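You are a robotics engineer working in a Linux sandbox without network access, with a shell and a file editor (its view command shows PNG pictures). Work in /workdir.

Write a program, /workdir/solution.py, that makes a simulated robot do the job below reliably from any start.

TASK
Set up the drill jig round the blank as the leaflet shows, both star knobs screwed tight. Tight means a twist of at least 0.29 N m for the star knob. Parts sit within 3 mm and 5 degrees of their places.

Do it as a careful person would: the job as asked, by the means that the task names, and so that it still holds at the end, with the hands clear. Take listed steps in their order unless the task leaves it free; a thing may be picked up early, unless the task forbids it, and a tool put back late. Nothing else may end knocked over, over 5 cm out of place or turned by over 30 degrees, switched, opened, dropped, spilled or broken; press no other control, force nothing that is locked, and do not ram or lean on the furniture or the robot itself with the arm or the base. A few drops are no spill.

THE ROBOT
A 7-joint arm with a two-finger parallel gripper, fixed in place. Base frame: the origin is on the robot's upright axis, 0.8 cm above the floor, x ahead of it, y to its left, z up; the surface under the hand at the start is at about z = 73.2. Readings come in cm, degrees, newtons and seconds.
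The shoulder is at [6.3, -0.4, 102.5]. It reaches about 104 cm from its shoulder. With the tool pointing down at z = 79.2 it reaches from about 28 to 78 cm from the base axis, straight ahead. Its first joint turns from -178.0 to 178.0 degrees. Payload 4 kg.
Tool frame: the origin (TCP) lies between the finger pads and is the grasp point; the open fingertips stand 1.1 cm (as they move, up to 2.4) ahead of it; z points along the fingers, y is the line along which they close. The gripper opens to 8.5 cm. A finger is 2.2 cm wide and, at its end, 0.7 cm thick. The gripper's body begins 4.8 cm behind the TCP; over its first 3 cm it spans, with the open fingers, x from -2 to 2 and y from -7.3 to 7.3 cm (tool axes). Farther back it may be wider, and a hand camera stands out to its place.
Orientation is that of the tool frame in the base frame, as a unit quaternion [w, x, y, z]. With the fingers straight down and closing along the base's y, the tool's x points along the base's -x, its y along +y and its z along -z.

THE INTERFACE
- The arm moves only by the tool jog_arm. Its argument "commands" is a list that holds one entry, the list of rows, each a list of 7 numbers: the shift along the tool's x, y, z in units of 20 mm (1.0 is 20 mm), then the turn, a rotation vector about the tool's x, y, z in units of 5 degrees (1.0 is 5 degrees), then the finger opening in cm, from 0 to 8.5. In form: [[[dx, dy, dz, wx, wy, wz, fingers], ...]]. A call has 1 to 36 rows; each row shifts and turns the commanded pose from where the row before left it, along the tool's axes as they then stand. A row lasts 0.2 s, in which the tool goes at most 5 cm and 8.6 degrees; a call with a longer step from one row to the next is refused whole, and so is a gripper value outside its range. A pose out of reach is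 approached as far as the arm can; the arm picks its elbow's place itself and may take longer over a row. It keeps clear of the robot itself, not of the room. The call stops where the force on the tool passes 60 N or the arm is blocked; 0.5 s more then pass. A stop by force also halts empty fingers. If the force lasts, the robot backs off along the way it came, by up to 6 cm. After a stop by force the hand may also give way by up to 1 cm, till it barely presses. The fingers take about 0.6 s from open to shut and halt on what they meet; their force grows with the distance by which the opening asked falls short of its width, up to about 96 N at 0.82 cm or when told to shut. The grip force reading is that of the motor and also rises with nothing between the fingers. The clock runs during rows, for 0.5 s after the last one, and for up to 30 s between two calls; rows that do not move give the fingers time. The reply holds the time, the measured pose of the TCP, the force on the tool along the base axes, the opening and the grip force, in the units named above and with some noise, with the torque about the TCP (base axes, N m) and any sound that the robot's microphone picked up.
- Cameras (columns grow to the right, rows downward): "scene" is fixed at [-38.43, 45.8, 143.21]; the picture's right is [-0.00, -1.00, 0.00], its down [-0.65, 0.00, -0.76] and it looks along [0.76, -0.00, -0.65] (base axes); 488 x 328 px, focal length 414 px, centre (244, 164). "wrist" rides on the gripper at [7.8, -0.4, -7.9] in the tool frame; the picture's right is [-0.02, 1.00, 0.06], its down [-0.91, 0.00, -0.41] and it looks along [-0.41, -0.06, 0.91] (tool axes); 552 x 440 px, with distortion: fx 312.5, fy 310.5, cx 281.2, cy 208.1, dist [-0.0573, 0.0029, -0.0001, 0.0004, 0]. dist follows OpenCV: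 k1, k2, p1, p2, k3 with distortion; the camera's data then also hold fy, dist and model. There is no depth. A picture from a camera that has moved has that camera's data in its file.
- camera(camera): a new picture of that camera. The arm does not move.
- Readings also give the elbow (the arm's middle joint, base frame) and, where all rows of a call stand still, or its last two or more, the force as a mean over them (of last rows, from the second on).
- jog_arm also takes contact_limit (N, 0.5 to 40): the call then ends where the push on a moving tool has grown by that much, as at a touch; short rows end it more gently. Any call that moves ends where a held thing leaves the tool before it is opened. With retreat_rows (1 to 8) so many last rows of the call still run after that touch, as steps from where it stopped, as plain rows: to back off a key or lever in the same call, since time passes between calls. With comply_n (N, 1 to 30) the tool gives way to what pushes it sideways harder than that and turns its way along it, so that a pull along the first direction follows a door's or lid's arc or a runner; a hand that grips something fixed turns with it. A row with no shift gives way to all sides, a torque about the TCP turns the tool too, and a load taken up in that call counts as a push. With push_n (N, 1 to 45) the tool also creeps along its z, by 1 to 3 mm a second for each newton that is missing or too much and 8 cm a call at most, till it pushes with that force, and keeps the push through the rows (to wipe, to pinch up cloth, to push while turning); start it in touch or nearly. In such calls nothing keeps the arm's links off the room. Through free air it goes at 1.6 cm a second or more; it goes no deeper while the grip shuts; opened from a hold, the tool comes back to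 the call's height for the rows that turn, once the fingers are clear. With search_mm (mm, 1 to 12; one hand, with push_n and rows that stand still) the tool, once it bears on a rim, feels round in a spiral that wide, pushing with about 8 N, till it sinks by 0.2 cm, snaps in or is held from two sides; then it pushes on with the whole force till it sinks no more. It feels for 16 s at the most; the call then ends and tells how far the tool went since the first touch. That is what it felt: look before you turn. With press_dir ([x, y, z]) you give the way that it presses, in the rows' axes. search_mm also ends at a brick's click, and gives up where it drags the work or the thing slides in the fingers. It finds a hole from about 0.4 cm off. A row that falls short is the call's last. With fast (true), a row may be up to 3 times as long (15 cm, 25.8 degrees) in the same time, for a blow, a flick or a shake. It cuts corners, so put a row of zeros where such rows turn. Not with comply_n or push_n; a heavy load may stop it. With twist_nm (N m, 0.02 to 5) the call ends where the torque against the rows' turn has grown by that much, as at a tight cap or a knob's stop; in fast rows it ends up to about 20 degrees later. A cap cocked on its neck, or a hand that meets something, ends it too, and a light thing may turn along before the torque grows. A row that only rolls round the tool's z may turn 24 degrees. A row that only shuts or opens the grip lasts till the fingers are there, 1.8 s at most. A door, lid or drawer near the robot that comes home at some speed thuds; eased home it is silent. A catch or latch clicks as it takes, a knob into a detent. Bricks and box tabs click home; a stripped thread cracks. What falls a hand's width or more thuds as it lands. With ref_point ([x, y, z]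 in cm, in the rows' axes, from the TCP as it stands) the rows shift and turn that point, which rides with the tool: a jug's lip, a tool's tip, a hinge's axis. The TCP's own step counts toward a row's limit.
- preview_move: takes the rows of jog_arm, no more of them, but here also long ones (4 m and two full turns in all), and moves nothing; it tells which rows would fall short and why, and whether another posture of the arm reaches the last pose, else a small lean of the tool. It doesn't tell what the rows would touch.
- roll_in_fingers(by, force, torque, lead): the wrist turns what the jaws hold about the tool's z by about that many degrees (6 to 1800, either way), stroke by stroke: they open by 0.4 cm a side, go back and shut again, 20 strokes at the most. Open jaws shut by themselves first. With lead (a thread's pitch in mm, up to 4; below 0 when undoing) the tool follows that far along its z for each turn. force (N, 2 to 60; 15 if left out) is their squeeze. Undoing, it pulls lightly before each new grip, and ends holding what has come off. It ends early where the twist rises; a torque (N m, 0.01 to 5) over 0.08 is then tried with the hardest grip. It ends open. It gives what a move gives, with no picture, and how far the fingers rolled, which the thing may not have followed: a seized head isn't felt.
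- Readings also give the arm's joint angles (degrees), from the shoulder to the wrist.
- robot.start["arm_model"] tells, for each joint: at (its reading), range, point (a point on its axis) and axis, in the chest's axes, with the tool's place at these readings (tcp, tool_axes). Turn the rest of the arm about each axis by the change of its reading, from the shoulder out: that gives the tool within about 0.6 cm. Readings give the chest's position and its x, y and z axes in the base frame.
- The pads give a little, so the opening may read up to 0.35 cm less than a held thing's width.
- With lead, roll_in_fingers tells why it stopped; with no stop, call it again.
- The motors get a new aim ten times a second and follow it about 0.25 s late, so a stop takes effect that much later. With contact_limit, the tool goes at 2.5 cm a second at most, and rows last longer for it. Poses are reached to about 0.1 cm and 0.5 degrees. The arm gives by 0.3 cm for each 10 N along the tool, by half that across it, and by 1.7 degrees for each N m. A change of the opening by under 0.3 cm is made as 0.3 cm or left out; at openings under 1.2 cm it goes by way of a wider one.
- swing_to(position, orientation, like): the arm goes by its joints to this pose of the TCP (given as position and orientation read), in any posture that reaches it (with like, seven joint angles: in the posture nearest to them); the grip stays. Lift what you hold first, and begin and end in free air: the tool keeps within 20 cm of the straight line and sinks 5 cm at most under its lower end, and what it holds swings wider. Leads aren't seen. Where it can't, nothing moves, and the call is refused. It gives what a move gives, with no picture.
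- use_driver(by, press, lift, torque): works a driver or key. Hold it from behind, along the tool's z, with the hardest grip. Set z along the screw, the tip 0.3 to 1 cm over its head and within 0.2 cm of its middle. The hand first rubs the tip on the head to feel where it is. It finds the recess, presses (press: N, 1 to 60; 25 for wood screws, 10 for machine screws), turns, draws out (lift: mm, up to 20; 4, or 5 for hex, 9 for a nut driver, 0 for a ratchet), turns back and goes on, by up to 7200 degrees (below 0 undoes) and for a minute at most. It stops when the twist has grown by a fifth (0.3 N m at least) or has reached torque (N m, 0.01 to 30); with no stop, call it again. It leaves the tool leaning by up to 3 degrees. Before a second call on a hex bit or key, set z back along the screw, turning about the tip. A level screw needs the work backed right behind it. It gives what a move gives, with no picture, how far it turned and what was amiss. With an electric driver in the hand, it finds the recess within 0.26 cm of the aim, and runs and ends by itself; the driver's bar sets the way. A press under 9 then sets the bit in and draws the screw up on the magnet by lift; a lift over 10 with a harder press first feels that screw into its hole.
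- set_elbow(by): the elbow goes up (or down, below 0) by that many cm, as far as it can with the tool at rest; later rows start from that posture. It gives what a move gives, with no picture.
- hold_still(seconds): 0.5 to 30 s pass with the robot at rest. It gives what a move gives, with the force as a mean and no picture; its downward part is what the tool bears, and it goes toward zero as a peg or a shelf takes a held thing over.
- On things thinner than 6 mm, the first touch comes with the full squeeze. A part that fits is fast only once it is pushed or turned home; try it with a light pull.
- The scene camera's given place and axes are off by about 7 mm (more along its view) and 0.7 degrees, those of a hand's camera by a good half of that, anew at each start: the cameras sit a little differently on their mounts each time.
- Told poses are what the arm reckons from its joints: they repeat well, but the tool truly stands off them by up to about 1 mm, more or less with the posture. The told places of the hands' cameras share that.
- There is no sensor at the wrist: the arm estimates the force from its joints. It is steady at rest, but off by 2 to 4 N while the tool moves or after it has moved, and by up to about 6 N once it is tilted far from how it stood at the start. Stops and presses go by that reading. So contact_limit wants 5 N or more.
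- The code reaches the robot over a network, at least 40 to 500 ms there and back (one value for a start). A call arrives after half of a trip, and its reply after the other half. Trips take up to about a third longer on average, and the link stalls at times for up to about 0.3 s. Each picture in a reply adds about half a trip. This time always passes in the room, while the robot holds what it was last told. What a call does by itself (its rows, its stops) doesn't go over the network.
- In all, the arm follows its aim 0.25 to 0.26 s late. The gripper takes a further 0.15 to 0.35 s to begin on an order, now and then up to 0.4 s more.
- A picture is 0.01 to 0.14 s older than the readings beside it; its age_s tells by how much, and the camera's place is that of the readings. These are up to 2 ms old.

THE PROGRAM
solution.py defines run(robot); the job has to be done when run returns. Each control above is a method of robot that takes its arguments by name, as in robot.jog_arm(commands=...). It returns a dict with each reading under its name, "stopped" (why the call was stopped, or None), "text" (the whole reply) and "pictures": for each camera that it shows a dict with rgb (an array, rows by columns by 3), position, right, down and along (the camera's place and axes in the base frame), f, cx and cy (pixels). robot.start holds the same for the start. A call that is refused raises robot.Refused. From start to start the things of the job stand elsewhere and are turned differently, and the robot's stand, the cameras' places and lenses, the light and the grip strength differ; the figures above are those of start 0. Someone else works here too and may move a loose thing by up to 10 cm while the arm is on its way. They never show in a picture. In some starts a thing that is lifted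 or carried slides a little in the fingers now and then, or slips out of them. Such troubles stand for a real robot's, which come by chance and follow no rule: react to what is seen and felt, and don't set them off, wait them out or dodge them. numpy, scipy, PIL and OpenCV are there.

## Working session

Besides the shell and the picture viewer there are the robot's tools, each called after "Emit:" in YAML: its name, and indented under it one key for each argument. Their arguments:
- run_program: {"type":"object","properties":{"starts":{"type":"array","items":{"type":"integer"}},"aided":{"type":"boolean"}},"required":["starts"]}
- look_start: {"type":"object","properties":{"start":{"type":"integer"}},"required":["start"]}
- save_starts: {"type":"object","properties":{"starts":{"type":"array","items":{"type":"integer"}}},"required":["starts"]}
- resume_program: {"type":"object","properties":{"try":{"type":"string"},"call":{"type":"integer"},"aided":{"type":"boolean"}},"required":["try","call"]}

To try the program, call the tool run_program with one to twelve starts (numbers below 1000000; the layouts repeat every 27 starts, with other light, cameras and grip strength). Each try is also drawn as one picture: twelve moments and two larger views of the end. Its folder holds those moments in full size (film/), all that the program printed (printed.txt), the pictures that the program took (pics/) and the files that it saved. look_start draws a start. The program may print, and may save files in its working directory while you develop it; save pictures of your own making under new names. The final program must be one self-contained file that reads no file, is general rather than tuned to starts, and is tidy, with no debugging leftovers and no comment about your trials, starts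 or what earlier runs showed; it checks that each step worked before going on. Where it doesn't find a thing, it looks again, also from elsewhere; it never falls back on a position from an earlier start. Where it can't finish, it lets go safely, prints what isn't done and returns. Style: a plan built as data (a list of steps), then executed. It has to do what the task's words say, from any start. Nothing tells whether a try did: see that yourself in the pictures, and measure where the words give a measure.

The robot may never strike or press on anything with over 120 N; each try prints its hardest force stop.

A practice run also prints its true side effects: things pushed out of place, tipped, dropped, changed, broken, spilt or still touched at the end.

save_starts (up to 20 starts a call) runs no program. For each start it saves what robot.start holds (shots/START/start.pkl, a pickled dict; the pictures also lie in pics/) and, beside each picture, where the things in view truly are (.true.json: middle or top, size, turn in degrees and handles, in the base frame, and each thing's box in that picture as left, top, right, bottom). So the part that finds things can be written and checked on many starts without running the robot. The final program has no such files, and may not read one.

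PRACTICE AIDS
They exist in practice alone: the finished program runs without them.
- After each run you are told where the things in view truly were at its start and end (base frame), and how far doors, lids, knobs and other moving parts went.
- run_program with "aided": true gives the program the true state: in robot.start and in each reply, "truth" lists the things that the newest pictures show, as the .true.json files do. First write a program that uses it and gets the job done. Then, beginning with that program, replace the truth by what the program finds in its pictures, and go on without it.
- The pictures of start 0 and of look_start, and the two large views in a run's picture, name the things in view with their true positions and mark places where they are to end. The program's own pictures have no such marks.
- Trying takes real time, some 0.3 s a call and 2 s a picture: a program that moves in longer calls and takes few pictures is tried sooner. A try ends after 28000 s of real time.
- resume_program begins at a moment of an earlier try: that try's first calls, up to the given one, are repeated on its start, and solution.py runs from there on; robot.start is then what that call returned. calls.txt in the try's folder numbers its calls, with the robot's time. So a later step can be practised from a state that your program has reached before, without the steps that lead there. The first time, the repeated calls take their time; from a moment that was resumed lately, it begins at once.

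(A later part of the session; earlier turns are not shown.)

Emit:
run_program:
  starts: [259,260,261,262,263,264,265,266,267,268,269,270]

```text
start 259: the program ran to its end; ended at 1347 s after 572 calls; force stops 0; side effects: none; picture: runs/030_start259/film.png
truly, at the start (base frame, cm): jig base middle [39.7, 57.6, 77.5], turned -38.0 degrees; locating pin middle [1.0, 63.5, 75.4], turned 24.0 degrees; rest button middle [30.6, 54.2, 74.9], turned 130.0 degrees; locating pin middle [26.2, 43.0, 75.4], turned -127.0 degrees; rest button middle [52.9, 48.4, 74.9], turned 168.0 degrees; aluminium blank middle [47.7, 35.0, 74.4], turned 167.0 degrees; bush plate middle [29.5, 46.8, 75.4], turned 146.0 degrees; gold drill bush middle [14.8, 71.7, 74.9], turned -93.0 degrees; black drill bush middle [43.5, 43.5, 74.9], turned 129.0 degrees; black drill bush middle [18.8, 49.9, 74.9], turned -57.0 degrees; gold drill bush middle [71.4, 50.2, 74.9], turned -62.0 degrees; spacer middle [23.8, 73.2, 75.3], turned -116.0 degrees; thick washer middle [21.6, 60.6, 75.4], turned 54.0 degrees; spacer middle [34.7, 52.2, 75.3], turned -89.0 degrees; thick washer middle [26.6, 67.4, 75.4], turned -125.0 degrees; star knob middle [23.3, 86.4, 75.4], turned 52.0 degrees
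truly, at the end (base frame, cm): jig base middle [39.7, 57.6, 77.5], turned -38.0 degrees; rest button middle [40.8, 59.0, 75.6], turned -157.0 degrees; aluminium blank middle [39.7, 57.6, 77.4], turned -38.0 degrees; bush plate middle [39.7, 57.6, 79.2], turned 142.0 degrees; gold drill bush middle [43.1, 55.0, 79.6], turned -118.0 degrees; black drill bush middle [40.8, 56.7, 79.6], turned -137.0 degrees; black drill bush middle [38.6, 58.5, 79.6], turned 12.0 degrees; gold drill bush middle [36.3, 60.3, 79.6], turned 110.0 degrees; thick washer middle [46.9, 51.9, 79.9], turned -8.0 degrees; spacer middle [46.9, 51.9, 77.1], turned -175.0 degrees; thick washer middle [32.5, 63.3, 79.9], turned -174.0 degrees; star knob middle [32.4, 63.3, 81.8], turned -24.0 degrees; star knob middle [46.9, 51.9, 81.8], turned 68.0 degrees; washer pegs middle [24.0, 63.9, 74.6], turned 54.0 degrees; drill jig leaflet middle [49.4, 73.0, 86.6], turned -44.0 degrees; plate rest middle [30.4, 46.8, 74.3], turned -37.0 degrees
Picture 7 of the leaflet: the gold bush left the fingers.
The jig is set up and both knobs are tight.

start 260: the program ran to its end; ended at 1158 s after 467 calls; force stops 0; side effects: none; picture: runs/030_start260/film.png
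truly, at the start (base frame, cm): jig base middle [29.8, 50.9, 77.2], turned -32.0 degrees; locating pin middle [4.2, 76.8, 75.1], turned 136.0 degrees; rest button middle [29.3, 41.4, 74.6], turned -27.0 degrees; locating pin middle [1.3, 58.3, 75.1], turned 29.0 degrees; rest button middle [7.0, 44.6, 74.6], turned 64.0 degrees; aluminium blank middle [10.6, 67.0, 74.0], turned -38.0 degrees; bush plate middle [18.3, 38.2, 75.1], turned -28.0 degrees; gold drill bush middle [-5.3, 50.1, 74.6], turned 43.0 degrees; black drill bush middle [21.0, 66.0, 74.6], turned -135.0 degrees; black drill bush middle [55.4, 44.7, 74.6], turned -76.0 degrees; gold drill bush middle [16.0, 77.7, 74.6], turned 92.0 degrees; spacer middle [5.4, 55.2, 74.9], turned -105.0 degrees; thick washer middle [34.4, 33.9, 75.0], turned 159.0 degrees; spacer middle [14.0, 50.4, 74.9], turned 167.0 degrees; thick washer middle [41.4, 30.2, 75.0], turned 136.0 degrees; star knob middle [48.3, 44.3, 75.0], turned 134.0 degrees
truly, at the end (base frame, cm): jig base middle [30.8, 51.7, 77.2], turned -40.0 degrees; aluminium blank middle [30.8, 51.7, 77.1], turned -40.0 degrees; bush plate middle [30.8, 51.7, 78.9], turned -40.0 degrees; gold drill bush middle [27.4, 54.6, 79.4], turned -6.0 degrees; black drill bush middle [31.9, 50.8, 79.4], turned -77.0 degrees; black drill bush middle [29.7, 52.7, 79.4], turned 29.0 degrees; gold drill bush middle [34.2, 48.9, 79.4], turned 69.0 degrees; spacer middle [23.5, 57.8, 76.8], turned -25.0 degrees; thick washer middle [38.1, 45.7, 79.7], turned 96.0 degrees; spacer middle [38.1, 45.7, 76.8], turned 54.0 degrees; thick washer middle [23.5, 57.7, 79.7], turned -172.0 degrees; star knob middle [38.1, 45.7, 81.6], turned -15.0 degrees; star knob middle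 [23.5, 57.8, 81.6], turned 39.0 degrees; drill jig leaflet middle [44.0, 68.2, 86.0], turned -33.0 degrees; plate rest middle [19.8, 39.4, 74.0], turned -28.0 degrees; pin rail middle [-0.3, 53.3, 74.0], turned -33.0 degrees
The jig is set up and both knobs are tight.

start 261: the program ran to its end; ended at 1244 s after 466 calls; force stops 0; side effects: none; picture: runs/030_start261/film.png
truly, at the start (base frame, cm): jig base middle [43.5, 42.3, 78.0], turned -62.0 degrees; locating pin middle [17.1, 46.1, 75.9], turned 86.0 degrees; rest button middle [37.2, 58.3, 75.4], turned 68.0 degrees; locating pin middle [60.6, 29.9, 75.9], turned -53.0 degrees; rest button middle [45.6, 10.2, 75.4], turned -90.0 degrees; aluminium blank middle [27.9, 65.0, 74.8], turned -50.0 degrees; bush plate middle [27.5, 35.9, 75.8], turned 125.0 degrees; gold drill bush middle [38.6, 68.9, 75.4], turned 11.0 degrees; black drill bush middle [49.3, 48.8, 75.4], turned -166.0 degrees; black drill bush middle [27.0, 47.0, 75.4], turned 68.0 degrees; gold drill bush middle [30.1, 43.4, 75.4], turned 42.0 degrees; spacer middle [35.4, 38.7, 75.7], turned -60.0 degrees; thick washer middle [47.3, 19.1, 76.0], turned -22.0 degrees; spacer middle [21.2, 60.5, 75.7], turned 82.0 degrees; thick washer middle [54.0, 13.5, 76.0], turned -27.0 degrees; star knob middle [62.2, 21.7, 75.8], turned 21.0 degrees
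truly, at the end (base frame, cm): jig base middle [43.4, 42.4, 78.0], turned -60.0 degrees; rest button middle [45.0, 43.3, 76.1], turned -54.0 degrees; aluminium blank middle [43.4, 42.5, 78.0], turned -60.0 degrees; bush plate middle [43.5, 42.4, 79.8], turned 120.0 degrees; gold drill bush middle [41.2, 46.3, 80.3], turned 41.0 degrees; black drill bush middle [44.2, 41.1, 80.3], turned -139.0 degrees; black drill bush middle [42.7, 43.8, 80.3], turned 162.0 degrees; gold drill bush middle [45.7, 38.6, 80.3], turned 0.0 degrees; spacer middle [48.2, 34.1, 77.7], turned -4.0 degrees; thick washer middle [48.3, 34.1, 80.6], turned 14.0 degrees; spacer middle [38.6, 50.8, 77.7], turned 117.0 degrees; thick washer middle [38.6, 50.8, 80.6], turned 13.0 degrees; star knob middle [38.6, 50.8, 82.6], turned -98.0 degrees; star knob middle [48.2, 34.0, 82.6], turned -136.0 degrees; drill jig leaflet middle [59.9, 54.7, 86.8], turned -54.0 degrees; plate rest middle [29.9, 34.3, 74.7], turned -53.0 degrees
Picture 4 of the leaflet: the blank is not where it was.
The jig is set up and both knobs are tight.

start 262: the program ran to its end; ended at 1317 s after 729 calls; force stops 2, the hardest at 60 N; side effects: none; picture: runs/030_start262/film.png
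truly, at the start (base frame, cm): jig base middle [40.8, 44.8, 77.1], turned -45.0 degrees; locating pin middle [55.6, 15.5, 75.2], turned 85.0 degrees; rest button middle [26.9, 53.7, 74.7], turned 179.0 degrees; locating pin middle [29.3, 76.8, 75.2], turned -121.0 degrees; rest button middle [16.9, 62.0, 74.7], turned -65.0 degrees; aluminium blank middle [24.5, 66.1, 74.2], turned -29.0 degrees; bush plate middle [30.7, 35.8, 75.2], turned -40.0 degrees; gold drill bush middle [34.3, 60.3, 74.7], turned -72.0 degrees; black drill bush middle [35.0, 40.2, 74.7], turned -166.0 degrees; black drill bush middle [32.3, 56.1, 74.7], turned -140.0 degrees; gold drill bush middle [42.4, 19.7, 74.7], turned -59.0 degrees; spacer middle [31.8, 42.6, 75.0], turned 97.0 degrees; thick washer middle [52.6, 34.5, 75.3], turned 116.0 degrees; spacer middle [68.9, 27.8, 75.0], turned 164.0 degrees; thick washer middle [57.9, 29.1, 75.3], turned 142.0 degrees; star knob middle [41.8, 54.9, 75.1], turned 178.0 degrees
truly, at the end (base frame, cm): jig base middle [40.9, 44.9, 77.1], turned -45.0 degrees; locating pin middle [55.6, 15.5, 75.2], turned 85.0 degrees; rest button middle [39.7, 43.8, 75.4], turned 162.0 degrees; locating pin middle [44.6, 41.1, 75.8], turned 145.0 degrees; rest button middle [42.0, 46.0, 75.4], turned -45.0 degrees; aluminium blank middle [24.5, 66.1, 74.2], turned -29.0 degrees; bush plate middle [30.7, 35.8, 75.2], turned -40.0 degrees; gold drill bush middle [34.3, 60.3, 74.7], turned -72.0 degrees; black drill bush middle [35.0, 40.2, 74.7], turned -166.0 degrees; black drill bush middle [32.3, 56.1, 74.7], turned -140.0 degrees; gold drill bush middle [42.4, 19.7, 74.7], turned -59.0 degrees; spacer middle [31.8, 42.6, 75.0], turned 97.0 degrees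; thick washer middle [52.6, 34.5, 75.3], turned 116.0 degrees; spacer middle [68.9, 27.8, 75.0], turned 164.0 degrees; thick washer middle [57.9, 29.1, 75.3], turned 142.0 degrees; star knob middle [41.8, 54.9, 75.1], turned 178.0 degrees
Picture 3 of the leaflet: the locating pin is +0.3 cm off its height.
Picture 3 of the leaflet: the locating pin is +0.2 cm off its height.
Picture 3 of the leaflet: the locating pin is +0.2 cm off its height.
Picture 3 of the leaflet: the locating pin is +0.2 cm off its height.
Picture 3 of the leaflet: the locating pin is +0.2 cm off its height.
Picture 3 of the leaflet: the locating pin is +0.3 cm off its height.
Picture 3 of the leaflet: the locating pin is +0.2 cm off its height.
Picture 3 of the leaflet: the locating pin is +0.2 cm off its height.
Stopped. Not fitted: locating pin, locating pin, blank, spacer, spacer, bush plate, gold bush, gold bush, black bush, black bush, washer, washer, star knob, star knob

start 263: the program ran to its end; ended at 1157 s after 530 calls; force stops 0; side effects: none; picture: runs/030_start263/film.png
truly, at the start (base frame, cm): jig base middle [31.7, 52.9, 77.2], turned -61.0 degrees; locating pin middle [25.8, 72.0, 75.2], turned 177.0 degrees; rest button middle [14.9, 56.6, 74.8], turned 42.0 degrees; locating pin middle [6.3, 65.8, 75.2], turned -108.0 degrees; rest button middle [26.3, 82.6, 74.8], turned -153.0 degrees; aluminium blank middle [19.6, 71.0, 74.2], turned -47.0 degrees; bush plate middle [22.8, 40.7, 75.4], turned 113.0 degrees; gold drill bush middle [37.3, 60.1, 74.8], turned 166.0 degrees; black drill bush middle [58.1, 39.6, 74.8], turned 140.0 degrees; black drill bush middle [15.7, 63.0, 74.8], turned 176.0 degrees; gold drill bush middle [21.7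, 79.2, 74.8], turned 103.0 degrees; spacer middle [53.3, 38.0, 75.1], turned 96.0 degrees; thick washer middle [34.1, 34.2, 75.5], turned -5.0 degrees; spacer middle [24.6, 51.3, 75.1], turned -51.0 degrees; thick washer middle [41.6, 31.2, 75.5], turned 160.0 degrees; star knob middle [41.5, 55.5, 75.2], turned -128.0 degrees
truly, at the end (base frame, cm): jig base middle [31.7, 52.9, 77.2], turned -61.0 degrees; aluminium blank middle [31.7, 52.9, 77.1], turned -61.0 degrees; bush plate middle [31.7, 53.0, 78.7], turned 119.0 degrees; gold drill bush middle [33.7, 49.5, 79.2], turned 141.0 degrees; black drill bush middle [31.1, 54.2, 79.2], turned -137.0 degrees; black drill bush middle [32.3, 51.8, 79.2], turned -146.0 degrees; gold drill bush middle [29.8, 56.5, 79.2], turned 93.0 degrees; thick washer middle [35.8, 45.5, 79.4], turned 8.0 degrees; spacer middle [35.9, 45.5, 76.8], turned 22.0 degrees; thick washer middle [27.5, 60.4, 79.4], turned -178.0 degrees; star knob middle [35.9, 45.4, 81.2], turned 98.0 degrees; star knob middle [27.5, 60.4, 81.2], turned -143.0 degrees; drill jig leaflet middle [48.1, 68.3, 86.8], turned -44.0 degrees; plate rest middle [22.3, 42.5, 74.3], turned -60.0 degrees; pin rail middle [4.5, 61.0, 74.3], turned -46.0 degrees; washer pegs middle [37.9, 32.7, 74.7], turned -21.0 degrees
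The jig is set up and both knobs are tight.

start 264: the program ran to its end; ended at 1028 s after 465 calls; force stops 0; side effects: none; picture: runs/030_start264/film.png
truly, at the start (base frame, cm): jig base middle [51.4, 40.3, 78.1], turned -58.0 degrees; locating pin middle [23.9, 61.3, 76.2], turned -124.0 degrees; rest button middle [70.2, 22.1, 75.7], turned 87.0 degrees; locating pin middle [25.6, 58.4, 76.2], turned 50.0 degrees; rest button middle [68.6, 27.2, 75.7], turned -16.0 degrees; aluminium blank middle [35.6, 63.5, 75.1], turned 123.0 degrees; bush plate middle [38.3, 33.7, 76.3], turned 127.0 degrees; gold drill bush middle [33.2, 55.0, 75.7], turned -159.0 degrees; black drill bush middle [14.4, 53.6, 75.7], turned 134.0 degrees; black drill bush middle [55.1, 13.8, 75.7], turned -94.0 degrees; gold drill bush middle [40.9, 41.2, 75.7], turned -12.0 degrees; spacer middle [31.0, 59.4, 76.0], turned -25.0 degrees; thick washer middle [62.9, 25.4, 76.3], turned -56.0 degrees; spacer middle [36.8, 47.2, 76.0], turned -136.0 degrees; thick washer middle [64.8, 17.9, 76.3], turned -104.0 degrees; star knob middle [56.3, 8.4, 76.1], turned -56.0 degrees
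truly, at the end (base frame, cm): jig base middle [51.4, 40.3, 78.1], turned -58.0 degrees; aluminium blank middle [51.4, 40.4, 78.1], turned 122.0 degrees; bush plate middle [51.4, 40.3, 79.7], turned 122.0 degrees; gold drill bush middle [49.2, 43.8, 80.2], turned -173.0 degrees; black drill bush middle [50.6, 41.5, 80.2], turned -143.0 degrees; black drill bush middle [52.1, 39.2, 80.2], turned -31.0 degrees; gold drill bush middle [53.6, 36.9, 80.2], turned -26.0 degrees; thick washer middle [56.0, 32.9, 80.5], turned 17.0 degrees; thick washer middle [46.7, 47.8, 80.5], turned -42.0 degrees; star knob middle [46.7, 47.8, 82.3], turned -147.0 degrees; star knob middle [56.0, 32.8, 82.3], turned -102.0 degrees; drill jig leaflet middle [66.4, 56.1, 87.1], turned -50.0 degrees; plate rest middle [37.8, 34.8, 75.2], turned -42.0 degrees; pin rail middle [23.3, 51.2, 75.2], turned -50.0 degrees; washer pegs middle [63.8, 21.7, 75.5], turned -77.0 degrees
The jig is set up and both knobs are tight.

start 265: the program ran to its end; ended at 987 s after 429 calls; force stops 0; side effects: none; picture: runs/030_start265/film.png
truly, at the start (base frame, cm): jig base middle [47.0, 50.8, 77.4], turned 121.0 degrees; locating pin middle [16.3, 66.4, 75.5], turned -75.0 degrees; rest button middle [59.4, 33.9, 75.0], turned 82.0 degrees; locating pin middle [23.3, 48.7, 75.5], turned -149.0 degrees; rest button middle [44.8, 37.5, 75.0], turned -76.0 degrees; aluminium blank middle [27.8, 75.3, 74.4], turned -46.0 degrees; bush plate middle [37.0, 33.4, 75.6], turned -54.0 degrees; gold drill bush middle [27.3, 58.4, 75.0], turned -17.0 degrees; black drill bush middle [21.0, 60.7, 75.0], turned -10.0 degrees; black drill bush middle [47.9, 24.7, 75.0], turned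 129.0 degrees; gold drill bush middle [37.3, 66.7, 75.0], turned 46.0 degrees; spacer middle [21.5, 65.7, 75.3], turned -143.0 degrees; thick washer middle [50.4, 28.7, 75.6], turned -40.0 degrees; spacer middle [70.5, 37.9, 75.3], turned -58.0 degrees; thick washer middle [57.5, 25.5, 75.6], turned 169.0 degrees; star knob middle [28.5, 48.4, 75.4], turned -30.0 degrees
truly, at the end (base frame, cm): jig base middle [46.9, 50.8, 77.4], turned 121.0 degrees; rest button middle [48.4, 51.7, 75.7], turned 99.0 degrees; aluminium blank middle [46.9, 50.8, 77.4], turned -59.0 degrees; bush plate middle [47.0, 50.9, 79.1], turned -59.0 degrees; gold drill bush middle [44.9, 54.4, 79.5], turned -36.0 degrees; black drill bush middle [46.2, 52.1, 79.5], turned 32.0 degrees; black drill bush middle [47.7, 49.7, 79.5], turned 178.0 degrees; gold drill bush middle [49.1, 47.3, 79.5], turned 27.0 degrees; thick washer middle [51.5, 43.2, 79.8], turned -39.0 degrees; spacer middle [51.5, 43.3, 77.1], turned 32.0 degrees; thick washer middle [42.4, 58.4, 79.8], turned -174.0 degrees; star knob middle [51.5, 43.2, 81.6], turned 135.0 degrees; star knob middle [42.4, 58.4, 81.6], turned -151.0 degrees; drill jig leaflet middle [57.4, 66.7, 88.0], turned -46.0 degrees; plate rest middle [37.2, 36.0, 74.5], turned -61.0 degrees; pin rail middle [14.0, 58.1, 75.6], turned -52.0 degrees
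The jig is set up and both knobs are tight.

start 266: the program ran to its end; ended at 1176 s after 466 calls; force stops 0; side effects: none; picture: runs/030_start266/film.png
truly, at the start (base frame, cm): jig base middle [43.2, 48.6, 78.2], turned -54.0 degrees; locating pin middle [36.1, 42.5, 76.2], turned 168.0 degrees; rest button middle [48.4, 19.8, 75.7], turned -19.0 degrees; locating pin middle [24.1, 73.6, 76.2], turned 166.0 degrees; rest button middle [19.1, 70.3, 75.7], turned 26.0 degrees; aluminium blank middle [30.5, 73.0, 75.1], turned -63.0 degrees; bush plate middle [34.0, 33.2, 76.1], turned 125.0 degrees; gold drill bush middle [28.3, 65.4, 75.7], turned 178.0 degrees; black drill bush middle [58.9, 37.9, 75.7], turned 113.0 degrees; black drill bush middle [22.2, 45.2, 75.7], turned -22.0 degrees; gold drill bush middle [43.5, 61.5, 75.7], turned -59.0 degrees; spacer middle [25.2, 60.0, 76.0], turned -153.0 degrees; thick washer middle [54.9, 29.8, 76.3], turned 122.0 degrees; spacer middle [28.2, 52.2, 76.0], turned 126.0 degrees; thick washer middle [57.1, 21.8, 76.3], turned 84.0 degrees; star knob middle [54.6, 46.8, 76.1], turned 127.0 degrees
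truly, at the end (base frame, cm): jig base middle [43.2, 48.6, 78.2], turned -54.0 degrees; aluminium blank middle [43.2, 48.7, 78.2], turned -54.0 degrees; bush plate middle [43.3, 48.6, 79.9], turned 126.0 degrees; gold drill bush middle [40.7, 52.1, 80.4], turned 171.0 degrees; black drill bush middle [44.1, 47.4, 80.4], turned -144.0 degrees; black drill bush middle [42.4, 49.8, 80.4], turned 29.0 degrees; gold drill bush middle [45.9, 45.1, 80.4], turned 4.0 degrees; thick washer middle [48.7, 41.1, 80.7], turned -159.0 degrees; spacer middle [48.7, 41.2, 77.9], turned -168.0 degrees; thick washer middle [37.7, 56.1, 80.7], turned 146.0 degrees; star knob middle [48.7, 41.1, 82.6], turned 49.0 degrees; star knob middle [37.7, 56.1, 82.6], turned 92.0 degrees; drill jig leaflet middle [60.7, 60.5, 88.2], turned -51.0 degrees; plate rest middle [33.6, 35.1, 75.0], turned -45.0 degrees; pin rail middle [15.8, 59.0, 75.1], turned -52.0 degrees; washer pegs middle [56.0, 25.7, 75.5], turned -76.0 degrees
The jig is set up and both knobs are tight.

start 267: the program ran to its end; ended at 1287 s after 610 calls; force stops 0; side effects: none; picture: runs/030_start267/film.png
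truly, at the start (base frame, cm): jig base middle [57.5, 32.6, 77.7], turned -70.0 degrees; locating pin middle [71.2, 5.5, 75.7], turned -47.0 degrees; rest button middle [45.5, 45.0, 75.3], turned -105.0 degrees; locating pin middle [45.9, 39.3, 75.7], turned 99.0 degrees; rest button middle [45.8, 61.2, 75.3], turned -62.0 degrees; aluminium blank middle [53.8, 52.1, 74.7], turned -43.0 degrees; bush plate middle [43.4, 26.5, 75.9], turned 100.0 degrees; gold drill bush middle [67.4, 63.0, 75.3], turned -152.0 degrees; black drill bush middle [39.2, 38.3, 75.3], turned -157.0 degrees; black drill bush middle [35.0, 48.6, 75.3], turned -14.0 degrees; gold drill bush middle [84.0, 11.1, 75.3], turned -46.0 degrees; spacer middle [64.5, 14.7, 75.6], turned -154.0 degrees; thick washer middle [54.7, 10.5, 75.8], turned 97.0 degrees; spacer middle [47.2, 50.8, 75.6], turned 30.0 degrees; thick washer middle [57.5, 2.8, 75.8], turned -84.0 degrees; star knob middle [50.5, 2.0, 75.7], turned 154.0 degrees
truly, at the end (base frame, cm): jig base middle [59.9, 33.0, 77.7], turned -78.0 degrees; aluminium blank middle [59.9, 33.0, 77.6], turned -78.0 degrees; bush plate middle [59.9, 33.0, 79.3], turned 102.0 degrees; gold drill bush middle [60.7, 29.0, 79.7], turned 164.0 degrees; black drill bush middle [60.1, 31.7, 79.7], turned -115.0 degrees; black drill bush middle [59.6, 34.3, 79.7], turned 36.0 degrees; gold drill bush middle [59.0, 37.0, 79.7], turned -24.0 degrees; spacer middle [61.7, 24.5, 77.3], turned -91.0 degrees; thick washer middle [61.7, 24.4, 80.0], turned 114.0 degrees; thick washer middle [58.1, 41.6, 80.0], turned -32.0 degrees; star knob middle [58.1, 41.6, 81.8], turned 32.0 degrees; star knob middle [61.7, 24.5, 81.8], turned -132.0 degrees; drill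 jig leaflet middle [78.4, 40.9, 86.7], turned -74.0 degrees; plate rest middle [46.0, 25.7, 74.8], turned -75.0 degrees; pin rail middle [38.9, 51.8, 75.9], turned -75.0 degrees; washer pegs middle [56.1, 6.7, 75.0], turned -71.0 degrees
Picture 5 of the leaflet: the spacer left the fingers.
Picture 7 of the leaflet: the gold bush left the fingers.
The jig is set up and both knobs are tight.

start 268: the program ran to its end; ended at 1156 s after 498 calls; force stops 0; side effects: none; picture: runs/030_start268/film.png
truly, at the start (base frame, cm): jig base middle [49.7, 42.7, 78.5], turned -49.0 degrees; locating pin middle [18.7, 58.9, 76.6], turned -153.0 degrees; rest button middle [38.9, 40.8, 76.1], turned 10.0 degrees; locating pin middle [26.0, 40.6, 76.6], turned 57.0 degrees; rest button middle [70.2, 23.3, 76.1], turned 113.0 degrees; aluminium blank middle [36.5, 56.3, 75.6], turned -136.0 degrees; bush plate middle [36.6, 33.3, 76.7], turned -54.0 degrees; gold drill bush middle [46.4, 24.3, 76.1], turned -73.0 degrees; black drill bush middle [36.9, 45.3, 76.1], turned 173.0 degrees; black drill bush middle [30.0, 66.5, 76.1], turned 66.0 degrees; gold drill bush middle [40.3, 69.5, 76.1], turned -154.0 degrees; spacer middle [26.8, 54.9, 76.4], turned 165.0 degrees; thick washer middle [56.3, 26.7, 76.7], turned -5.0 degrees; spacer middle [31.0, 61.0, 76.4], turned -129.0 degrees; thick washer middle [63.6, 24.9, 76.7], turned -20.0 degrees; star knob middle [55.6, 13.3, 76.5], turned -33.0 degrees
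truly, at the end (base frame, cm): 
Picture 8 of the leaflet: the washer left the fingers.
The jig is set up and both knobs are tight.

start 269: the program ran to its end; ended at 1278 s after 477 calls; force stops 0; side effects: none; picture: runs/030_start269/film.png
truly, at the start (base frame, cm): jig base middle [57.8, 30.2, 78.6], turned -37.0 degrees; locating pin middle [50.1, 10.4, 76.6], turned -10.0 degrees; rest button middle [57.6, 10.2, 76.1], turned 12.0 degrees; locating pin middle [80.8, 17.7, 76.6], turned 95.0 degrees; rest button middle [38.1, 51.2, 76.1], turned -148.0 degrees; aluminium blank middle [52.6, 67.3, 75.6], turned 21.0 degrees; bush plate middle [40.2, 28.2, 76.6], turned 140.0 degrees; gold drill bush middle [54.8, 20.9, 76.1], turned 22.0 degrees; black drill bush middle [41.3, 42.5, 76.1], turned -71.0 degrees; black drill bush middle [41.3, 58.7, 76.1], turned -45.0 degrees; gold drill bush middle [41.8, 48.0, 76.1], turned -139.0 degrees; spacer middle [57.7, 2.1, 76.4], turned 57.0 degrees; thick washer middle [68.9, 17.7, 76.8], turned -58.0 degrees; spacer middle [51.8, 53.4, 76.4], turned 32.0 degrees; thick washer middle [71.6, 10.1, 76.8], turned -98.0 degrees; star knob middle [48.7, 45.5, 76.5], turned -4.0 degrees
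truly, at the end (base frame, cm): jig base middle [58.0, 30.5, 78.6], turned -37.0 degrees; aluminium blank middle [58.0, 30.6, 78.5], turned -37.0 degrees; bush plate middle [58.0, 30.5, 80.2], turned 143.0 degrees; gold drill bush middle [61.3, 28.1, 80.6], turned 22.0 degrees; black drill bush middle [59.1, 29.7, 80.6], turned -156.0 degrees; black drill bush middle [57.0, 31.4, 80.6], turned -140.0 degrees; gold drill bush middle [54.7, 33.0, 80.6], turned -151.0 degrees; thick washer middle [65.1, 25.2, 80.9], turned -58.0 degrees; thick washer middle [51.0, 35.9, 80.9], turned -97.0 degrees; star knob middle [65.1, 25.2, 82.7], turned 52.0 degrees; star knob middle [50.9, 35.9, 82.7], turned 132.0 degrees; plate rest middle [42.4, 28.0, 75.6], turned -55.0 degrees; drill jig leaflet middle [72.6, 47.9, 87.6], turned -56.0 degrees; pin rail middle [28.0, 46.5, 76.7], turned -59.0 degrees; washer pegs middle [70.2, 13.9, 76.0], turned -70.0 degrees
The jig is set up and both knobs are tight.

start 270: the program ran to its end; ended at 1148 s after 508 calls; force stops 0; side effects: none; picture: runs/030_start270/film.png
truly, at the start (base frame, cm): jig base middle [42.3, 53.0, 76.7], turned -41.0 degrees; locating pin middle [69.6, 44.6, 74.8], turned -61.0 degrees; rest button middle [5.5, 62.1, 74.3], turned 57.0 degrees; locating pin middle [27.7, 57.7, 74.8], turned -15.0 degrees; rest button middle [56.0, 45.5, 74.3], turned -102.0 degrees; aluminium blank middle [15.4, 72.7, 73.8], turned 39.0 degrees; bush plate middle [36.1, 44.5, 74.9], turned 138.0 degrees; gold drill bush middle [26.8, 63.6, 74.3], turned -7.0 degrees; black drill bush middle [44.7, 30.4, 74.3], turned 65.0 degrees; black drill bush middle [49.1, 31.2, 74.3], turned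 178.0 degrees; gold drill bush middle [41.7, 63.1, 74.3], turned 85.0 degrees; spacer middle [41.1, 66.6, 74.7], turned -61.0 degrees; thick washer middle [51.3, 39.3, 75.0], turned 126.0 degrees; spacer middle [19.1, 64.9, 74.7], turned -161.0 degrees; thick washer middle [55.8, 32.3, 75.0], turned -77.0 degrees; star knob middle [28.1, 69.0, 74.7], turned -165.0 degrees
truly, at the end (base frame, cm): jig base middle [42.3, 53.0, 76.7], turned -41.0 degrees; aluminium blank middle [42.3, 53.0, 76.6], turned 139.0 degrees; bush plate middle [42.3, 53.0, 78.2], turned 139.0 degrees; gold drill bush middle [39.3, 55.6, 78.6], turned -26.0 degrees; black drill bush middle [41.3, 53.9, 78.6], turned 170.0 degrees; black drill bush middle [43.3, 52.2, 78.6], turned 104.0 degrees; gold drill bush middle [45.2, 50.5, 78.6], turned 83.0 degrees; spacer middle [48.6, 47.5, 76.3], turned -176.0 degrees; thick washer middle [48.7, 47.5, 78.9], turned 84.0 degrees; thick washer middle [35.9, 58.5, 78.9], turned -11.0 degrees; star knob middle [48.6, 47.5, 80.6], turned -38.0 degrees; star knob middle [35.9, 58.5, 80.6], turned -35.0 degrees; plate rest middle [35.9, 43.3, 73.9], turned -59.0 degrees; drill jig leaflet middle [54.2, 72.5, 86.9], turned -41.0 degrees; pin rail middle [12.5, 60.8, 73.9], turned -41.0 degrees; washer pegs middle [53.6, 35.6, 74.2], turned -57.0 degrees
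The jig is set up and both knobs are tight.
```

```bash
cd /workdir; ls runs | tail -15; grep -n -i "press\|find_jig\|table" runs/030_start262/log.txt | cut -c1-220 | head -40
```

```text
029_start255
029_start257
029_start281
030_start259
030_start260
030_start261
030_start262
030_start263
030_start264
030_start265
030_start266
030_start267
030_start268
030_start269
030_start270
17:  find_jig => None <jig base [40.8  44.77 73.26] y135.2 t0.0 m0.89> s0.955 [-0.05 -0.14  0.19  0.55  0.33 -0.24]
152:  press #2:locating pin => 0.27 
174:  press #2:locating pin => 0.25 
196:  press #2:locating pin => 0.26 
262:  press #2:locating pin => 0.23 
283:  press #2:locating pin => 0.23 
305:  press #2:locating pin => 0.22 
370:  press #2:locating pin => 0.24 
392:  press #2:locating pin => 0.23 
414:  press #2:locating pin => 0.22 
479:  press #2:locating pin => 0.24 
502:  press #2:locating pin => 0.24 
524:  press #2:locating pin => 0.23 
585:  press #2:locating pin => 0.23 
607:  press #2:locating pin => 0.25 
628:  press #2:locating pin => 0.24 
694:  press #2:locating pin => 0.21 
716:  press #2:locating pin => 0.27 
738:  press #2:locating pin => 0.26 
804:  press #2:locating pin => 0.23 
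826:  press #2:locating pin => 0.24 
848:  press #2:locating pin => 0.24 
914:  press #2:locating pin => 0.22 
935:  press #2:locating pin => 0.23 
957:  press #2:locating pin => 0.21 
```

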